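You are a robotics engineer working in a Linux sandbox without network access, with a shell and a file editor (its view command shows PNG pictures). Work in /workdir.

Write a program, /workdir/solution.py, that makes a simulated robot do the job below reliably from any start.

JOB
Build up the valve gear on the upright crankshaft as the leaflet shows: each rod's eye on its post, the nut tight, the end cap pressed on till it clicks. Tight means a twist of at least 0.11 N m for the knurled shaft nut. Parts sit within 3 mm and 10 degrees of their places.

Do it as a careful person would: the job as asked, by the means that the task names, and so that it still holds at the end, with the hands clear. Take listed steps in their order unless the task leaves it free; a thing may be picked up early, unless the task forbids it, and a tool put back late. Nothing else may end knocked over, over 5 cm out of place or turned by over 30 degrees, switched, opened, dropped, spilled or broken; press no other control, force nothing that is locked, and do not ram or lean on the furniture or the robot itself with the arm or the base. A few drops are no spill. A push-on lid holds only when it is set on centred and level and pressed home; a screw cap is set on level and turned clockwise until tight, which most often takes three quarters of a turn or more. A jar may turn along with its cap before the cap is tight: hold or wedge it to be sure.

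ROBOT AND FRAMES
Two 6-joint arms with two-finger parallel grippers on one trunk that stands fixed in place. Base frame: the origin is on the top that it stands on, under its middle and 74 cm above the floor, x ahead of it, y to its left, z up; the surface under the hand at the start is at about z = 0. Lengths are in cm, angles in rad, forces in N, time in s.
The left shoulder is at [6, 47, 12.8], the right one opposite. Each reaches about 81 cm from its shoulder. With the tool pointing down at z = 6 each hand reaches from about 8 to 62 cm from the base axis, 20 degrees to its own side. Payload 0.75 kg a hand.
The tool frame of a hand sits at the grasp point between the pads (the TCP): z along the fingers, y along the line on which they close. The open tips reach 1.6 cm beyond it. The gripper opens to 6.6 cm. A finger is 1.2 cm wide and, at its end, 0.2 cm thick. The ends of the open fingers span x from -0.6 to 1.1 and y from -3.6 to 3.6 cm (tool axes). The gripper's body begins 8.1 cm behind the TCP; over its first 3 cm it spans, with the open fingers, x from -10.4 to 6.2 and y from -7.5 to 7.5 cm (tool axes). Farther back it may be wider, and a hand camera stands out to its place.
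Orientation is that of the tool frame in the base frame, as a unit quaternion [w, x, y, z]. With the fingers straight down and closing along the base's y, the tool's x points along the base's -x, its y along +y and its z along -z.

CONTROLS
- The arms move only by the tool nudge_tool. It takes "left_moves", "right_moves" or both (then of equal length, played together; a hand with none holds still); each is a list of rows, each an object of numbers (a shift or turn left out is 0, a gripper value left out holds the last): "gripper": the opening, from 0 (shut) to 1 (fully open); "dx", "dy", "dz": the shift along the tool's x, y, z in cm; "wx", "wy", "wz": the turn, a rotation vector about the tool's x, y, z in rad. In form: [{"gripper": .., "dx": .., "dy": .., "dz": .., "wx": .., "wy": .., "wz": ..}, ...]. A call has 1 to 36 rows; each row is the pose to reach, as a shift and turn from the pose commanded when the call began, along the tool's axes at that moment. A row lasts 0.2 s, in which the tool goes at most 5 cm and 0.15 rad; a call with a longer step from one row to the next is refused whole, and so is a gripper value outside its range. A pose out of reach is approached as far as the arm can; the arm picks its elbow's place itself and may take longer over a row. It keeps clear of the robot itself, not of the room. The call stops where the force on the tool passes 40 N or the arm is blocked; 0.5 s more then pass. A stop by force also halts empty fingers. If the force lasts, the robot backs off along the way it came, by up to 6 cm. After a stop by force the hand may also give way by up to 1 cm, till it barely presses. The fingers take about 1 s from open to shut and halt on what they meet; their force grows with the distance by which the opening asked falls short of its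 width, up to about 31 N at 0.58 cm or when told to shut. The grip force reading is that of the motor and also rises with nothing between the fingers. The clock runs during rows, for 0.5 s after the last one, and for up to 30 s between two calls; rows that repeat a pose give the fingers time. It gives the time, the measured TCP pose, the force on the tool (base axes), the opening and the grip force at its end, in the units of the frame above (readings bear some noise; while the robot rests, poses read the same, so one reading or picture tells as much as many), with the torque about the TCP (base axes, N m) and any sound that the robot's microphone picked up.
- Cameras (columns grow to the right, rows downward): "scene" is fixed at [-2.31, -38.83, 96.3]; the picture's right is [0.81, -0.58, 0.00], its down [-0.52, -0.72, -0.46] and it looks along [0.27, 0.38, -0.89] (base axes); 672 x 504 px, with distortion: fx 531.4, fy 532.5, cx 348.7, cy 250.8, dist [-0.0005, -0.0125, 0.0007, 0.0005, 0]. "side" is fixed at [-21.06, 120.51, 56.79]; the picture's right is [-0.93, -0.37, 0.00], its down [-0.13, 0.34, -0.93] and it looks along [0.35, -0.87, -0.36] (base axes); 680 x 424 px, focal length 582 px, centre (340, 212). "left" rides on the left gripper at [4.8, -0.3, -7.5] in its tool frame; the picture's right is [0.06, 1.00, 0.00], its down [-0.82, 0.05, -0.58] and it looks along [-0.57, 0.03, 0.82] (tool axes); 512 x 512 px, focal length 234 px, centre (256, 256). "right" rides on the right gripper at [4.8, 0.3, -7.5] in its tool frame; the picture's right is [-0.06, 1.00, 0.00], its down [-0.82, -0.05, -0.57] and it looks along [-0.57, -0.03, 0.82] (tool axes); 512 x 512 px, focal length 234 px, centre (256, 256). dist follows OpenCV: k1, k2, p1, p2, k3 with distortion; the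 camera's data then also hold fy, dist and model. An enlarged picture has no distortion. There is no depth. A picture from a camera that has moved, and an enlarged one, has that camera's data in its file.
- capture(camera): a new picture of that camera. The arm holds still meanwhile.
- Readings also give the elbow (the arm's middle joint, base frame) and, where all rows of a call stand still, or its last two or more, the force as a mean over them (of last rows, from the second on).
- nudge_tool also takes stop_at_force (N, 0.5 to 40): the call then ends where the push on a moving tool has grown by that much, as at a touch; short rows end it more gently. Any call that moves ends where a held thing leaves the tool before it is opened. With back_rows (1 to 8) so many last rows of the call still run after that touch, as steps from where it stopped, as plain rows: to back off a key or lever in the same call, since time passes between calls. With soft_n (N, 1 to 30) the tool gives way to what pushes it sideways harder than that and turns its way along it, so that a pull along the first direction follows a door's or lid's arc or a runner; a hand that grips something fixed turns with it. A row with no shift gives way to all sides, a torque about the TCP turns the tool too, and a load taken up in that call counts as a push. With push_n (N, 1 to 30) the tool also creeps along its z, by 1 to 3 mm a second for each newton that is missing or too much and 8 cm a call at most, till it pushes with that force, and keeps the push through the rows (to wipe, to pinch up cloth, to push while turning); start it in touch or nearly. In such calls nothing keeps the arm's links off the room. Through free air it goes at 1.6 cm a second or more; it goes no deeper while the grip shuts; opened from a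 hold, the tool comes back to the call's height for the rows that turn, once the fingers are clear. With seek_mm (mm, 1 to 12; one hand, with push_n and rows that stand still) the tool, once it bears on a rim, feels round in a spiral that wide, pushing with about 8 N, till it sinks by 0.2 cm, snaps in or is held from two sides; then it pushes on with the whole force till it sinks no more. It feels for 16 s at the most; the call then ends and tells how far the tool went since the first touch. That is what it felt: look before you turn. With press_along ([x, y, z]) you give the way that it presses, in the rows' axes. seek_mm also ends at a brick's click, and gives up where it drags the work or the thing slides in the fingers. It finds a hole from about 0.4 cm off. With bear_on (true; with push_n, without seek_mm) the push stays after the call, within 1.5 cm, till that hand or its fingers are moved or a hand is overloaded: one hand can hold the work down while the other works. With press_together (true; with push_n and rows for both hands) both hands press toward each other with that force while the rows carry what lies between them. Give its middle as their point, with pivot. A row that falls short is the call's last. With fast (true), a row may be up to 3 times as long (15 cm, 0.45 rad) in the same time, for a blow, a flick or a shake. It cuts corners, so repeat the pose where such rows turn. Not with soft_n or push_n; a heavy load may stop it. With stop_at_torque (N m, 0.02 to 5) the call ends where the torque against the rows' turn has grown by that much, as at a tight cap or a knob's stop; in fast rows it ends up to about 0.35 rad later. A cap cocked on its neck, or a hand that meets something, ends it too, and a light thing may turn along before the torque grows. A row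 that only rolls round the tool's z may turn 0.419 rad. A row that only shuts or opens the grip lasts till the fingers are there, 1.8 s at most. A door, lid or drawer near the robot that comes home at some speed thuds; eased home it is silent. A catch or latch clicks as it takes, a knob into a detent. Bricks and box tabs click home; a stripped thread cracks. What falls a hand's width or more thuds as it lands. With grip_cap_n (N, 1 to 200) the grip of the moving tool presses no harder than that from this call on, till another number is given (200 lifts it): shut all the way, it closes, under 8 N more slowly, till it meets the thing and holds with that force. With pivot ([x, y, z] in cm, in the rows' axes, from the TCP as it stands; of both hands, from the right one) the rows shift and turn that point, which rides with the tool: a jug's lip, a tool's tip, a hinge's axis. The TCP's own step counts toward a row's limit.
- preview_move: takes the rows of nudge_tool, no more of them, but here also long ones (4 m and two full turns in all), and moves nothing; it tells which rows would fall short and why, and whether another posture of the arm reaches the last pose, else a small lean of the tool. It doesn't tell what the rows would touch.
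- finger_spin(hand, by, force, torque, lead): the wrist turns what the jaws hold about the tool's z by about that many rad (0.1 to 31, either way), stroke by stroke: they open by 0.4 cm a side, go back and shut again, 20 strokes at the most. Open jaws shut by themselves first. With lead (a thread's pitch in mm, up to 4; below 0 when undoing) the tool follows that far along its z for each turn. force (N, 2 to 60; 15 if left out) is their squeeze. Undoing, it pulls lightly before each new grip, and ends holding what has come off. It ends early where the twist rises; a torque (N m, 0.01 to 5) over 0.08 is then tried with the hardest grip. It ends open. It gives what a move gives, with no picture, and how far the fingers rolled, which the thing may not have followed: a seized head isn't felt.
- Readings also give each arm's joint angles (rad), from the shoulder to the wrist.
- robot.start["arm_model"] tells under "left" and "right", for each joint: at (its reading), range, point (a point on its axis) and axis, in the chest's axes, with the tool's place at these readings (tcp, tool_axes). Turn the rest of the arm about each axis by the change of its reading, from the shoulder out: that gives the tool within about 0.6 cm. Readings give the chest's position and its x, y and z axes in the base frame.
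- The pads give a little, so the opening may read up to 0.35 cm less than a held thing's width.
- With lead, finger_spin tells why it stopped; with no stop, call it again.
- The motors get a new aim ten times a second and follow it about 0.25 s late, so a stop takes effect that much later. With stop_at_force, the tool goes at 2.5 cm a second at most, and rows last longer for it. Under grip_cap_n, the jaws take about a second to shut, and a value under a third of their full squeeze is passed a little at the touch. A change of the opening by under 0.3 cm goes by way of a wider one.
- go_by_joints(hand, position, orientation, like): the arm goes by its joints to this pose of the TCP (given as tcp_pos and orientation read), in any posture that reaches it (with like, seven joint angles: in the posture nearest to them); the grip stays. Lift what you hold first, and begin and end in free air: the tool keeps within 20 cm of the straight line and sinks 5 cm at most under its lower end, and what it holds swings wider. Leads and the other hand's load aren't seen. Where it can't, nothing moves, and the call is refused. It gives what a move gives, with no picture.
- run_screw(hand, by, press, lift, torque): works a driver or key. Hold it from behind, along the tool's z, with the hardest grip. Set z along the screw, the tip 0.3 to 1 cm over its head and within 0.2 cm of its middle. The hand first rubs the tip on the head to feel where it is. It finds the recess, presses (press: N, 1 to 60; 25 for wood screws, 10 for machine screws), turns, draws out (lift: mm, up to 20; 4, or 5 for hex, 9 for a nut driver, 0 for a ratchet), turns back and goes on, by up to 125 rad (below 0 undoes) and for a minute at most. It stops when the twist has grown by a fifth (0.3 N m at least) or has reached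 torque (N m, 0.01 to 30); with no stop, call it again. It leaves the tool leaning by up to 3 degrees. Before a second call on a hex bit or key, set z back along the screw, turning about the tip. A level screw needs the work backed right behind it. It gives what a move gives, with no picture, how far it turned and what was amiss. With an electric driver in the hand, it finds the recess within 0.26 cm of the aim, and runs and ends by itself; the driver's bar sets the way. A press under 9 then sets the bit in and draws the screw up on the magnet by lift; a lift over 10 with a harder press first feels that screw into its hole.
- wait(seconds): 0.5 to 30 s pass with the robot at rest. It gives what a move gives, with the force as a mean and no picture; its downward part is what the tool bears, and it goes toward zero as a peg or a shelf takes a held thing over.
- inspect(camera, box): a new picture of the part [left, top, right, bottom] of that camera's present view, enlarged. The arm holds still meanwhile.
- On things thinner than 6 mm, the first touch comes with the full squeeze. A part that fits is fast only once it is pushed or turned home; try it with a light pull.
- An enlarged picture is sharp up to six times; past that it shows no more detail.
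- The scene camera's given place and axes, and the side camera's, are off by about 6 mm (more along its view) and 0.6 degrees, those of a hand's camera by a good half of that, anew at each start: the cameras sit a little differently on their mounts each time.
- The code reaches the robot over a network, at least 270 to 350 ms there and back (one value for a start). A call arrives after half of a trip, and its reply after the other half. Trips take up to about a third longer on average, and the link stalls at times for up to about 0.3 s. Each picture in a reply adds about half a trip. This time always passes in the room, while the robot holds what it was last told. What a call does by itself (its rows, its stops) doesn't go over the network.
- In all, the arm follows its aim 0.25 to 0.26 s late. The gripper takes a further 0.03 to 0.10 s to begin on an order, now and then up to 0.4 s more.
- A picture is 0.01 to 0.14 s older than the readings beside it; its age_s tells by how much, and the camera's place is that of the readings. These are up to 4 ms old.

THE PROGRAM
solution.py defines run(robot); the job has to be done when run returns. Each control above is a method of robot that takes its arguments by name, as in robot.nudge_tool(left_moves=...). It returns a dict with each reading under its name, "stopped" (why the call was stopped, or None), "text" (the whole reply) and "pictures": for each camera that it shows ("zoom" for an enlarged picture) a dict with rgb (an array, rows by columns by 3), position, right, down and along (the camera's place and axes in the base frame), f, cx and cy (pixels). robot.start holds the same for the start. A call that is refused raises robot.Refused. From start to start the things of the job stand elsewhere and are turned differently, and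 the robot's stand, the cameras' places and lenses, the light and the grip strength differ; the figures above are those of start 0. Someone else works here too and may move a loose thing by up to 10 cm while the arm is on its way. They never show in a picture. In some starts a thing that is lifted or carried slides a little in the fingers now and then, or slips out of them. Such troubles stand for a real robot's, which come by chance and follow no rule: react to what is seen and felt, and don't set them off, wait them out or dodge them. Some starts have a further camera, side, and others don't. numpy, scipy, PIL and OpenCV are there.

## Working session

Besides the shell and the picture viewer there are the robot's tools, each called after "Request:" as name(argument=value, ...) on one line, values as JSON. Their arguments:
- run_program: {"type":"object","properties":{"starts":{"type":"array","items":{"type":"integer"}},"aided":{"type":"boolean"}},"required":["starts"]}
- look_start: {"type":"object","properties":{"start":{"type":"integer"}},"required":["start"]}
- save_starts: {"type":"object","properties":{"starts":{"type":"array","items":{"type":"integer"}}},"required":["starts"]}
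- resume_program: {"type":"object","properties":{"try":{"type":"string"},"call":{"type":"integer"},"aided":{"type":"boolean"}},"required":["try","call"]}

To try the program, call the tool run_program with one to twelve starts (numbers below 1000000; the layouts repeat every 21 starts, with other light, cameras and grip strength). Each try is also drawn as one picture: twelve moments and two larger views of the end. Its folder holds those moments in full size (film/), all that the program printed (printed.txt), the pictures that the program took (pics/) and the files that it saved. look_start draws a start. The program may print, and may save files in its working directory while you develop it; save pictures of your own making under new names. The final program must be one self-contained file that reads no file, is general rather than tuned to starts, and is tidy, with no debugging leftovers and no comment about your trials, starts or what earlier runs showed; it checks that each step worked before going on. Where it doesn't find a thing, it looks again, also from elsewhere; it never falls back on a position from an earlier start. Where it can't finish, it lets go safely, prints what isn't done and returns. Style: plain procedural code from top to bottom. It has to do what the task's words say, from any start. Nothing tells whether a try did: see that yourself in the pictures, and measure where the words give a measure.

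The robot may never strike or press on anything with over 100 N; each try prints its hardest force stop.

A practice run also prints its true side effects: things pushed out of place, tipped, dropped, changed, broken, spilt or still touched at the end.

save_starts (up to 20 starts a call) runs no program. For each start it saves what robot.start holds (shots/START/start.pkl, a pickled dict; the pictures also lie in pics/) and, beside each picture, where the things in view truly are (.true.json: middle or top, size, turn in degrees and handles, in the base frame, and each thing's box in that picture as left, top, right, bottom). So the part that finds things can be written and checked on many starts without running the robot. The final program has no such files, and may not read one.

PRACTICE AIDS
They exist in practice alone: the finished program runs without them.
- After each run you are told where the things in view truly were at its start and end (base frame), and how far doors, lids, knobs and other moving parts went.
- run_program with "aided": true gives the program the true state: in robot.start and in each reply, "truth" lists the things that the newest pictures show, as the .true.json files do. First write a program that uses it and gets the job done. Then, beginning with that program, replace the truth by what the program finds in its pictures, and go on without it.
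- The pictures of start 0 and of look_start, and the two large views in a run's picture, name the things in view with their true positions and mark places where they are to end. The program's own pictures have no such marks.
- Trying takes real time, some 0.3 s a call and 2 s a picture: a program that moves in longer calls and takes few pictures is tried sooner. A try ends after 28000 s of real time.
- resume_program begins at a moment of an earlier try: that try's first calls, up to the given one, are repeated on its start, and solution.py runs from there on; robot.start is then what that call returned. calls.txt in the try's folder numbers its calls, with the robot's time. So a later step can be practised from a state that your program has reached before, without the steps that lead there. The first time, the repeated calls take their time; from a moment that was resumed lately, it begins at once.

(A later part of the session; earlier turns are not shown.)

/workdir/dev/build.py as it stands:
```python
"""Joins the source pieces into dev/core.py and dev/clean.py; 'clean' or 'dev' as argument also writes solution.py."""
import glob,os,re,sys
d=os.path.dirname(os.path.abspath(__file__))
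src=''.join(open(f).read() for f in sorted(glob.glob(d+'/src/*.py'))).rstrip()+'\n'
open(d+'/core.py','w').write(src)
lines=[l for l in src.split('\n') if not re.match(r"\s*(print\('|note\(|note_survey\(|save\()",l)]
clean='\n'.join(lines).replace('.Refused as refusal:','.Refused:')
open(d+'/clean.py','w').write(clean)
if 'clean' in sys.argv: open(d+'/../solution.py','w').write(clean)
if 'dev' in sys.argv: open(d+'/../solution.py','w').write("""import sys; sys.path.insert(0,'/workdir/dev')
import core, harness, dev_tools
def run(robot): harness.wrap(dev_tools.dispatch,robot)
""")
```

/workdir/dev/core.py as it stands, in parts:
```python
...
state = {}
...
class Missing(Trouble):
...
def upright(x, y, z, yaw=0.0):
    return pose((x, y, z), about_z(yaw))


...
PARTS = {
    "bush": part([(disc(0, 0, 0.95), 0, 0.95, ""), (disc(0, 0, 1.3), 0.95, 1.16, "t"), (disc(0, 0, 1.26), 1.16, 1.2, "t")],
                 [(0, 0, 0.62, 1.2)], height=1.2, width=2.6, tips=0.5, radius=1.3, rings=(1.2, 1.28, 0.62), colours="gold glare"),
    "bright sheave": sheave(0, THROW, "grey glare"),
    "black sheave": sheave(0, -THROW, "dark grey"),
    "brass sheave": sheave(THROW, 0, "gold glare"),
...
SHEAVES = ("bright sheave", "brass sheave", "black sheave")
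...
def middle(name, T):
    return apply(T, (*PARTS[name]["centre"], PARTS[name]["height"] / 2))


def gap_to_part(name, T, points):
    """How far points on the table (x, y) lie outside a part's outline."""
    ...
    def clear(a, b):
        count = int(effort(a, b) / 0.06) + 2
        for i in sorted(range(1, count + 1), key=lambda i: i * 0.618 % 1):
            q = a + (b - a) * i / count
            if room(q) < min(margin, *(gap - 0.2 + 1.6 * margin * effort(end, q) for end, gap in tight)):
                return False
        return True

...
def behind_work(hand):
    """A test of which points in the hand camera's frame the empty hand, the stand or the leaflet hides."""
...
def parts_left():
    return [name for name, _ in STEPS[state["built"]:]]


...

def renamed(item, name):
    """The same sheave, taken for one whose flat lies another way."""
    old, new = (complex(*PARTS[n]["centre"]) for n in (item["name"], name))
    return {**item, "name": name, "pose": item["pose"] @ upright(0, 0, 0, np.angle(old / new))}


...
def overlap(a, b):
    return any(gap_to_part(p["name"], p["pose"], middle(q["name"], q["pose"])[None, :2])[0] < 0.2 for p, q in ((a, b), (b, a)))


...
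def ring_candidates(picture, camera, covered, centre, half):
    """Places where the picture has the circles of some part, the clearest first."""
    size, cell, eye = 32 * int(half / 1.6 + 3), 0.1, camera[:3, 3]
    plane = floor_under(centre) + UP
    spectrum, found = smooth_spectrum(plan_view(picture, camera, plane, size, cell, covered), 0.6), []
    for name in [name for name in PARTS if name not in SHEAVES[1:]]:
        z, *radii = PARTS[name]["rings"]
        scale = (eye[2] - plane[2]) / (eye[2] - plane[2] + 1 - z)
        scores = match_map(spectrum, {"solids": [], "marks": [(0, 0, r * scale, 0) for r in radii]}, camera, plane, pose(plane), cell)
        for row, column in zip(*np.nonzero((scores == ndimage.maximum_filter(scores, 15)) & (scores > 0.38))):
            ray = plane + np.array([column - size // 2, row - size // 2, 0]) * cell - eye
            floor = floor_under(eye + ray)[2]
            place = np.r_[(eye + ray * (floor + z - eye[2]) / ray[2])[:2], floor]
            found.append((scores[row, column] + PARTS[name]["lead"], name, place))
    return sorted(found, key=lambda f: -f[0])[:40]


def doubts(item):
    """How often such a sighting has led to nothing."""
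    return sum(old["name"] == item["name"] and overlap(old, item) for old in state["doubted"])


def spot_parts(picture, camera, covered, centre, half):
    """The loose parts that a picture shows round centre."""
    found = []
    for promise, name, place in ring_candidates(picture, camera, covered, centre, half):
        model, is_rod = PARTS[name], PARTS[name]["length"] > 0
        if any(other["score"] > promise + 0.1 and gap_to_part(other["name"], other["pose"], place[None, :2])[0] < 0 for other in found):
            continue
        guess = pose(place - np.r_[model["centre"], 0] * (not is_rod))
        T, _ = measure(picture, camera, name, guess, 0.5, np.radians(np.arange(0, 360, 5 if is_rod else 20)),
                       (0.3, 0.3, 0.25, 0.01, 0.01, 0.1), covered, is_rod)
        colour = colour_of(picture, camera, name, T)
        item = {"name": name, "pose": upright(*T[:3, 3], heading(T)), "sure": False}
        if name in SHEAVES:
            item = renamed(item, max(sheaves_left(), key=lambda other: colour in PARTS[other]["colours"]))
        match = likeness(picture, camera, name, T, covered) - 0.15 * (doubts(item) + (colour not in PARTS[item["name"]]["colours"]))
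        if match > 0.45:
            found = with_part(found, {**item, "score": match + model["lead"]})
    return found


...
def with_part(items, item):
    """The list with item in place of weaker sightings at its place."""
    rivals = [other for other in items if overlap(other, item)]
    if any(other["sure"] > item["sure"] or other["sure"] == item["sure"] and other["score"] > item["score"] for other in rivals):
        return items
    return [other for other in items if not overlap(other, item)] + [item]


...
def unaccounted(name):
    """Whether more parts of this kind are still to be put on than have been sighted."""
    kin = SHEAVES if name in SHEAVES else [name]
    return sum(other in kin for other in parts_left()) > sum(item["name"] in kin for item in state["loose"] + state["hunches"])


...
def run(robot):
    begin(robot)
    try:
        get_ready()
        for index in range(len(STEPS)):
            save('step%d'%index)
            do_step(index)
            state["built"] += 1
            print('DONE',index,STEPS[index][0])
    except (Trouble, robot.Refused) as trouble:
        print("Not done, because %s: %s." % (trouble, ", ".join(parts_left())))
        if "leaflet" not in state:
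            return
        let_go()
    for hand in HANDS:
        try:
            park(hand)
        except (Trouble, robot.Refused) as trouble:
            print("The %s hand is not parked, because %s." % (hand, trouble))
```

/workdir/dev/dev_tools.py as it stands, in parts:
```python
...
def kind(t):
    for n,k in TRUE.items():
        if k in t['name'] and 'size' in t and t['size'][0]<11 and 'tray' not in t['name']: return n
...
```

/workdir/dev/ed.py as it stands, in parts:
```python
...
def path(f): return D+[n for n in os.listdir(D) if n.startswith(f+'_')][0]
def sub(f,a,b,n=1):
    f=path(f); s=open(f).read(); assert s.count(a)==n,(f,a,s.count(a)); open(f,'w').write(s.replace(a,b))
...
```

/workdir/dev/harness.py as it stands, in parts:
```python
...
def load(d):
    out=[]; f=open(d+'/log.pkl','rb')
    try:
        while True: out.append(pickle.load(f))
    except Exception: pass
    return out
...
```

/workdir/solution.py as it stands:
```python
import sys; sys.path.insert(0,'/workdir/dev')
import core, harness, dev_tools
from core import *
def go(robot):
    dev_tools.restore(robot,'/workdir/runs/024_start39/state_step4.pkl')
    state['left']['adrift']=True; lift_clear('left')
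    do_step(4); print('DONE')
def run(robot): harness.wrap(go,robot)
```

View /tmp/a.png

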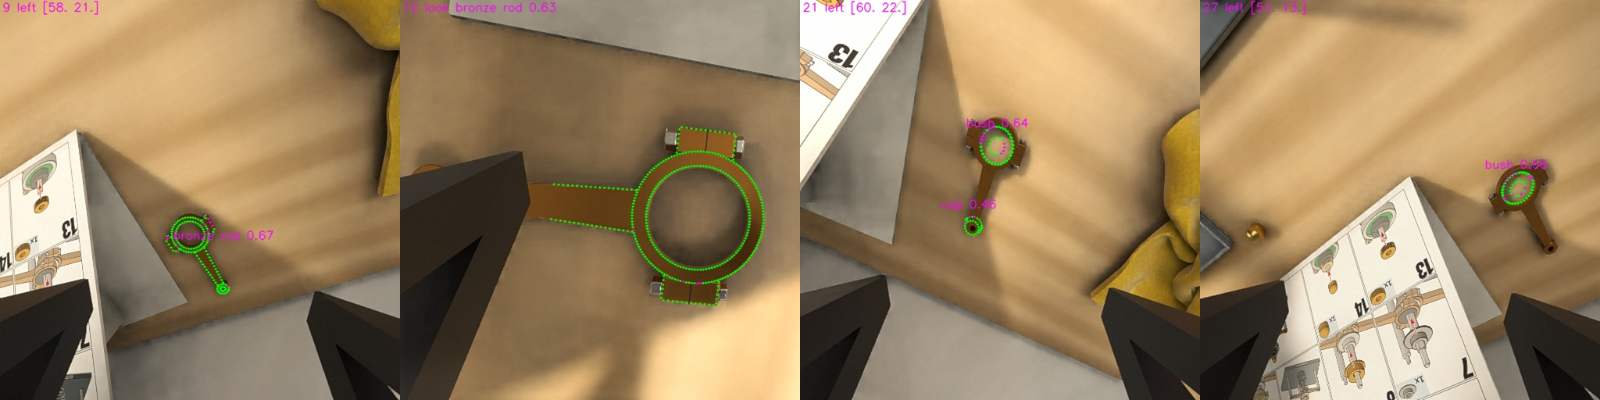

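```bash
cd /workdir; python3 - <<'E'
import sys; sys.path.insert(0,'dev')
from ed import *
sub('g','''def renamed(item, name):''','''def kin_of(name):
    return SHEAVES if name in SHEAVES else (name,)


def wanted(name):
    """How many parts of this kind are still to be put on."""
    return sum(other in kin_of(name) for other in parts_left())


def renamed(item, name):''')
sub('g','''    for name in [name for name in PARTS if name not in SHEAVES[1:]]:''','''    for name in [name for name in PARTS if name not in SHEAVES[1:] and wanted(name)]:''')
sub('g','''    return sum(old["name"] == item["name"] and overlap(old, item) for old in state["doubted"])''',
'''    name, place = item["name"], middle(item["name"], item["pose"])[:2]
    reach = 1.2 if PARTS[name]["length"] else PARTS[name]["radius"] + 0.2
    return sum(old["name"] == name and norm(middle(name, old["pose"])[:2] - place) < reach for old in state["doubted"])


def credit(item):
    """A sighting's score, less a little if better ones elsewhere account for all the parts of its kind."""
    better = sum(other["name"] in kin_of(item["name"]) and other["score"] > item["score"] and not overlap(other, item)
                 for other in state["loose"])
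    return item["score"] - 0.12 * (better >= wanted(item["name"]))''')
sub('g','''        if any(other["score"] > promise + 0.1 and gap_to_part(other["name"], other["pose"], place[None, :2])[0] < 0 for other in found):''',
'''        if any(gap_to_part(other["name"], other["pose"], place[None, :2])[0] < 0 and credit(other) > promise + 0.1 for other in found):''')
sub('g','''    rivals = [other for other in items if overlap(other, item)]
    if any(other["sure"] > item["sure"] or other["sure"] == item["sure"] and other["score"] > item["score"] for other in rivals):''',
'''    if any(overlap(other, item) and (other["sure"], credit(other)) > (item["sure"], credit(item)) for other in items):''')
sub('g','''    kin = SHEAVES if name in SHEAVES else [name]
    return sum(other in kin for other in parts_left()) > sum(item["name"] in kin for item in state["loose"] + state["hunches"])''',
'''    return wanted(name) > sum(item["name"] in kin_of(name) for item in state["loose"] + state["hunches"])''')
sub('k','''            state["built"] += 1
''','''            state["built"] += 1
            state["loose"] = [item for item in state["loose"] if wanted(item["name"])]
''')
E
python3 dev/build.py; python3 dev/undef.py; grep -n "def photograph" -A22 dev/src/f_calibrate.py dev/src/c_edges.py | head -40; grep -n "def behind_work" -A8 dev/src/*.py
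```

```text
undefined {'note_survey', 'save', 'note'} unused {'run', '_'}
dev/src/f_calibrate.py:45:def photograph(hand, points=None, margin=1.15):
dev/src/f_calibrate.py-46-    """A picture by the hand's camera, enlarged on these points of the room if any are given."""
dev/src/f_calibrate.py-47-    if points is None:
dev/src/f_calibrate.py-48-        return state["robot"].capture(camera=hand)["pictures"][hand]
dev/src/f_calibrate.py-49-    at = pixels(state[hand]["lens"], apply(inv(camera_pose(hand)), points))
dev/src/f_calibrate.py-50-    half = float(np.clip(np.ptp(at, axis=0).max() / 2 * margin, 43, 255))
dev/src/f_calibrate.py-51-    x, y = np.clip((at.min(0) + at.max(0)) / 2, half, 511 - half).tolist()
dev/src/f_calibrate.py-52-    return state["robot"].inspect(camera=hand, box=[x - half, y - half, x + half, y + half])["pictures"]["zoom"]
dev/src/f_calibrate.py-53-
dev/src/f_calibrate.py-54-
dev/src/f_calibrate.py-55-def viewpoint(hand, target, distance, lean, roll, sway=0.0, ahead=0.2):
dev/src/f_calibrate.py-56-    """Joint readings that put target at a distance from the camera, in the clear part of its picture."""
dev/src/f_calibrate.py-57-    way = outward(hand, target)
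dev/src/f_calibrate.py-58-    R = turn(sway * way) @ hand_down(hand, target, np.arctan2(-way[1], -way[0]) + roll, lean)[:3, :3]
dev/src/f_calibrate.py-59-    return solve(hand, pose(target - R @ (MOUNT[hand][:3, 3] + distance * np.array([-np.sin(ahead), 0, np.cos(ahead)])), R))
dev/src/f_calibrate.py-60-
dev/src/f_calibrate.py-61-
dev/src/f_calibrate.py-62-def search_stand(picture, camera, covered):
dev/src/f_calibrate.py-63-    """The best match for the stand in a picture: its score and its pose in the room."""
dev/src/f_calibrate.py-64-    centre, size, cell = np.array([30, 0, PLATE_TOP]), 160, 0.4
dev/src/f_calibrate.py-65-    spectrum = smooth_spectrum(plan_view(picture, camera, centre, size, cell, covered), 0.7)
dev/src/f_calibrate.py-66-    guesses = []
dev/src/f_calibrate.py-67-    for yaw in np.radians(np.arange(-180, 180, 4)):
dev/src/f_calibrate.py:31:def behind_work(hand):
dev/src/f_calibrate.py-32-    """A test of which points in the hand camera's frame the empty hand, the stand or the leaflet hides."""
dev/src/f_calibrate.py-33-    camera, normal = camera_pose(hand), np.array([np.cos(LEAFLET_LEAN), 0, -np.sin(LEAFLET_LEAN)])
dev/src/f_calibrate.py-34-    fingers = behind_fingers(hand, state[hand]["width"] - 0.7)
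dev/src/f_calibrate.py-35-    nearer = behind({"solids": built_stand()["solids"][1:]}, inv(camera) @ state["stand"], fingers)
dev/src/f_calibrate.py-36-    T = inv(state["leaflet"]) @ camera
dev/src/f_calibrate.py-37-
dev/src/f_calibrate.py-38-    def covered(seen):
dev/src/f_calibrate.py-39-        points, eye = apply(T, seen), T[:3, 3]
```

```bash
cd /workdir; cat > /tmp/r3.py <<'E'
import sys; sys.path.insert(0,'/workdir/dev')
from dv import *
import harness, core, dev_tools
def surveys(run):
    with open(run+'/surveys.pkl','rb') as f:
        while True:
            try: yield pickle.load(f)
            except EOFError: return
d,_=pickle.load(open('/workdir/runs/024_start39/state_step4.pkl','rb')); state.clear(); state.update(d)
state['doubted']=[dict(name='bronze rod',pose=upright(55.2,20.8,0.1,0.17))]
for s in list(surveys('/workdir/runs/026_start39'))[1:5]:
    h=s['hand']; state[h].update(q=s['q'],width=s['width'])
    print(s['n'],[(i['name'],round(i['score'],2),round(credit(i),2)) for i in spot_parts(s['pic'],s['cam'],behind_work(h),s['target'],14)])
d,_=pickle.load(open('/workdir/runs/024_start39/state_step0.pkl','rb')); state.clear(); state.update(d); old=state['loose']; state['loose']=[]
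for s in list(surveys('/workdir/runs/024_start39'))[:15]:
    h=s['hand']; state[h].update(q=s['q'],width=s['width'])
    for it in spot_parts(s['pic'],s['cam'],behind_work(h),s['target'],14): state['loose']=with_part(state['loose'],it)
for L in (old,state['loose']): print(sorted((i['name'],round(float(i['score']),2),i['pose'][:2,3].round().tolist()) for i in L))
E
time python3 /tmp/r3.py; python3 dev/build.py dev; grep -n limit dev/harness.py
```

```text
21 [('bronze rod', np.float64(0.78), np.float64(0.78))]
23 [('cap', np.float64(0.44), np.float64(0.32))]
25 [('bronze rod', np.float64(0.65), np.float64(0.65))]
27 [('bronze rod', np.float64(0.72), np.float64(0.72))]
[('black sheave', 0.72, [43.0, 3.0]), ('black sheave', 0.74, [46.0, 10.0]), ('brass sheave', 0.78, [20.0, 3.0]), ('bronze rod', 0.68, [55.0, 21.0]), ('bronze rod', 0.89, [26.0, 41.0]), ('bush', 0.91, [43.0, 18.0]), ('cap', 0.45, [47.0, -1.0]), ('collar', 0.91, [33.0, -17.0]), ('collar', 1.0, [43.0, -25.0]), ('coupling', 0.85, [32.0, -26.0]), ('flywheel', 1.15, [37.0, -37.0]), ('green rod', 0.79, [40.0, 40.0]), ('nut', 0.97, [18.0, -26.0])]
[('black sheave', 0.72, [43.0, 3.0]), ('black sheave', 0.74, [46.0, 10.0]), ('brass sheave', 0.78, [20.0, 3.0]), ('bronze rod', 0.68, [55.0, 21.0]), ('bronze rod', 0.89, [26.0, 41.0]), ('bush', 0.91, [43.0, 18.0]), ('cap', 0.45, [47.0, -1.0]), ('collar', 0.91, [33.0, -17.0]), ('collar', 1.0, [43.0, -25.0]), ('coupling', 0.85, [32.0, -26.0]), ('flywheel', 1.15, [37.0, -37.0]), ('green rod', 0.79, [40.0, 40.0]), ('nut', 0.97, [18.0, -26.0])]
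4:    limit=950
15:            if s.n>s.limit: raise SystemExit('call limit')
real	0m33.142s
user	0m52.244s
sys	0m0.675s
```

```bash
cd /workdir; sed -i 's/limit=950/limit=1200/' dev/harness.py; cat solution.py
```

```text
import sys; sys.path.insert(0,'/workdir/dev')
import core, harness, dev_tools
def run(robot): harness.wrap(dev_tools.dispatch,robot)
```

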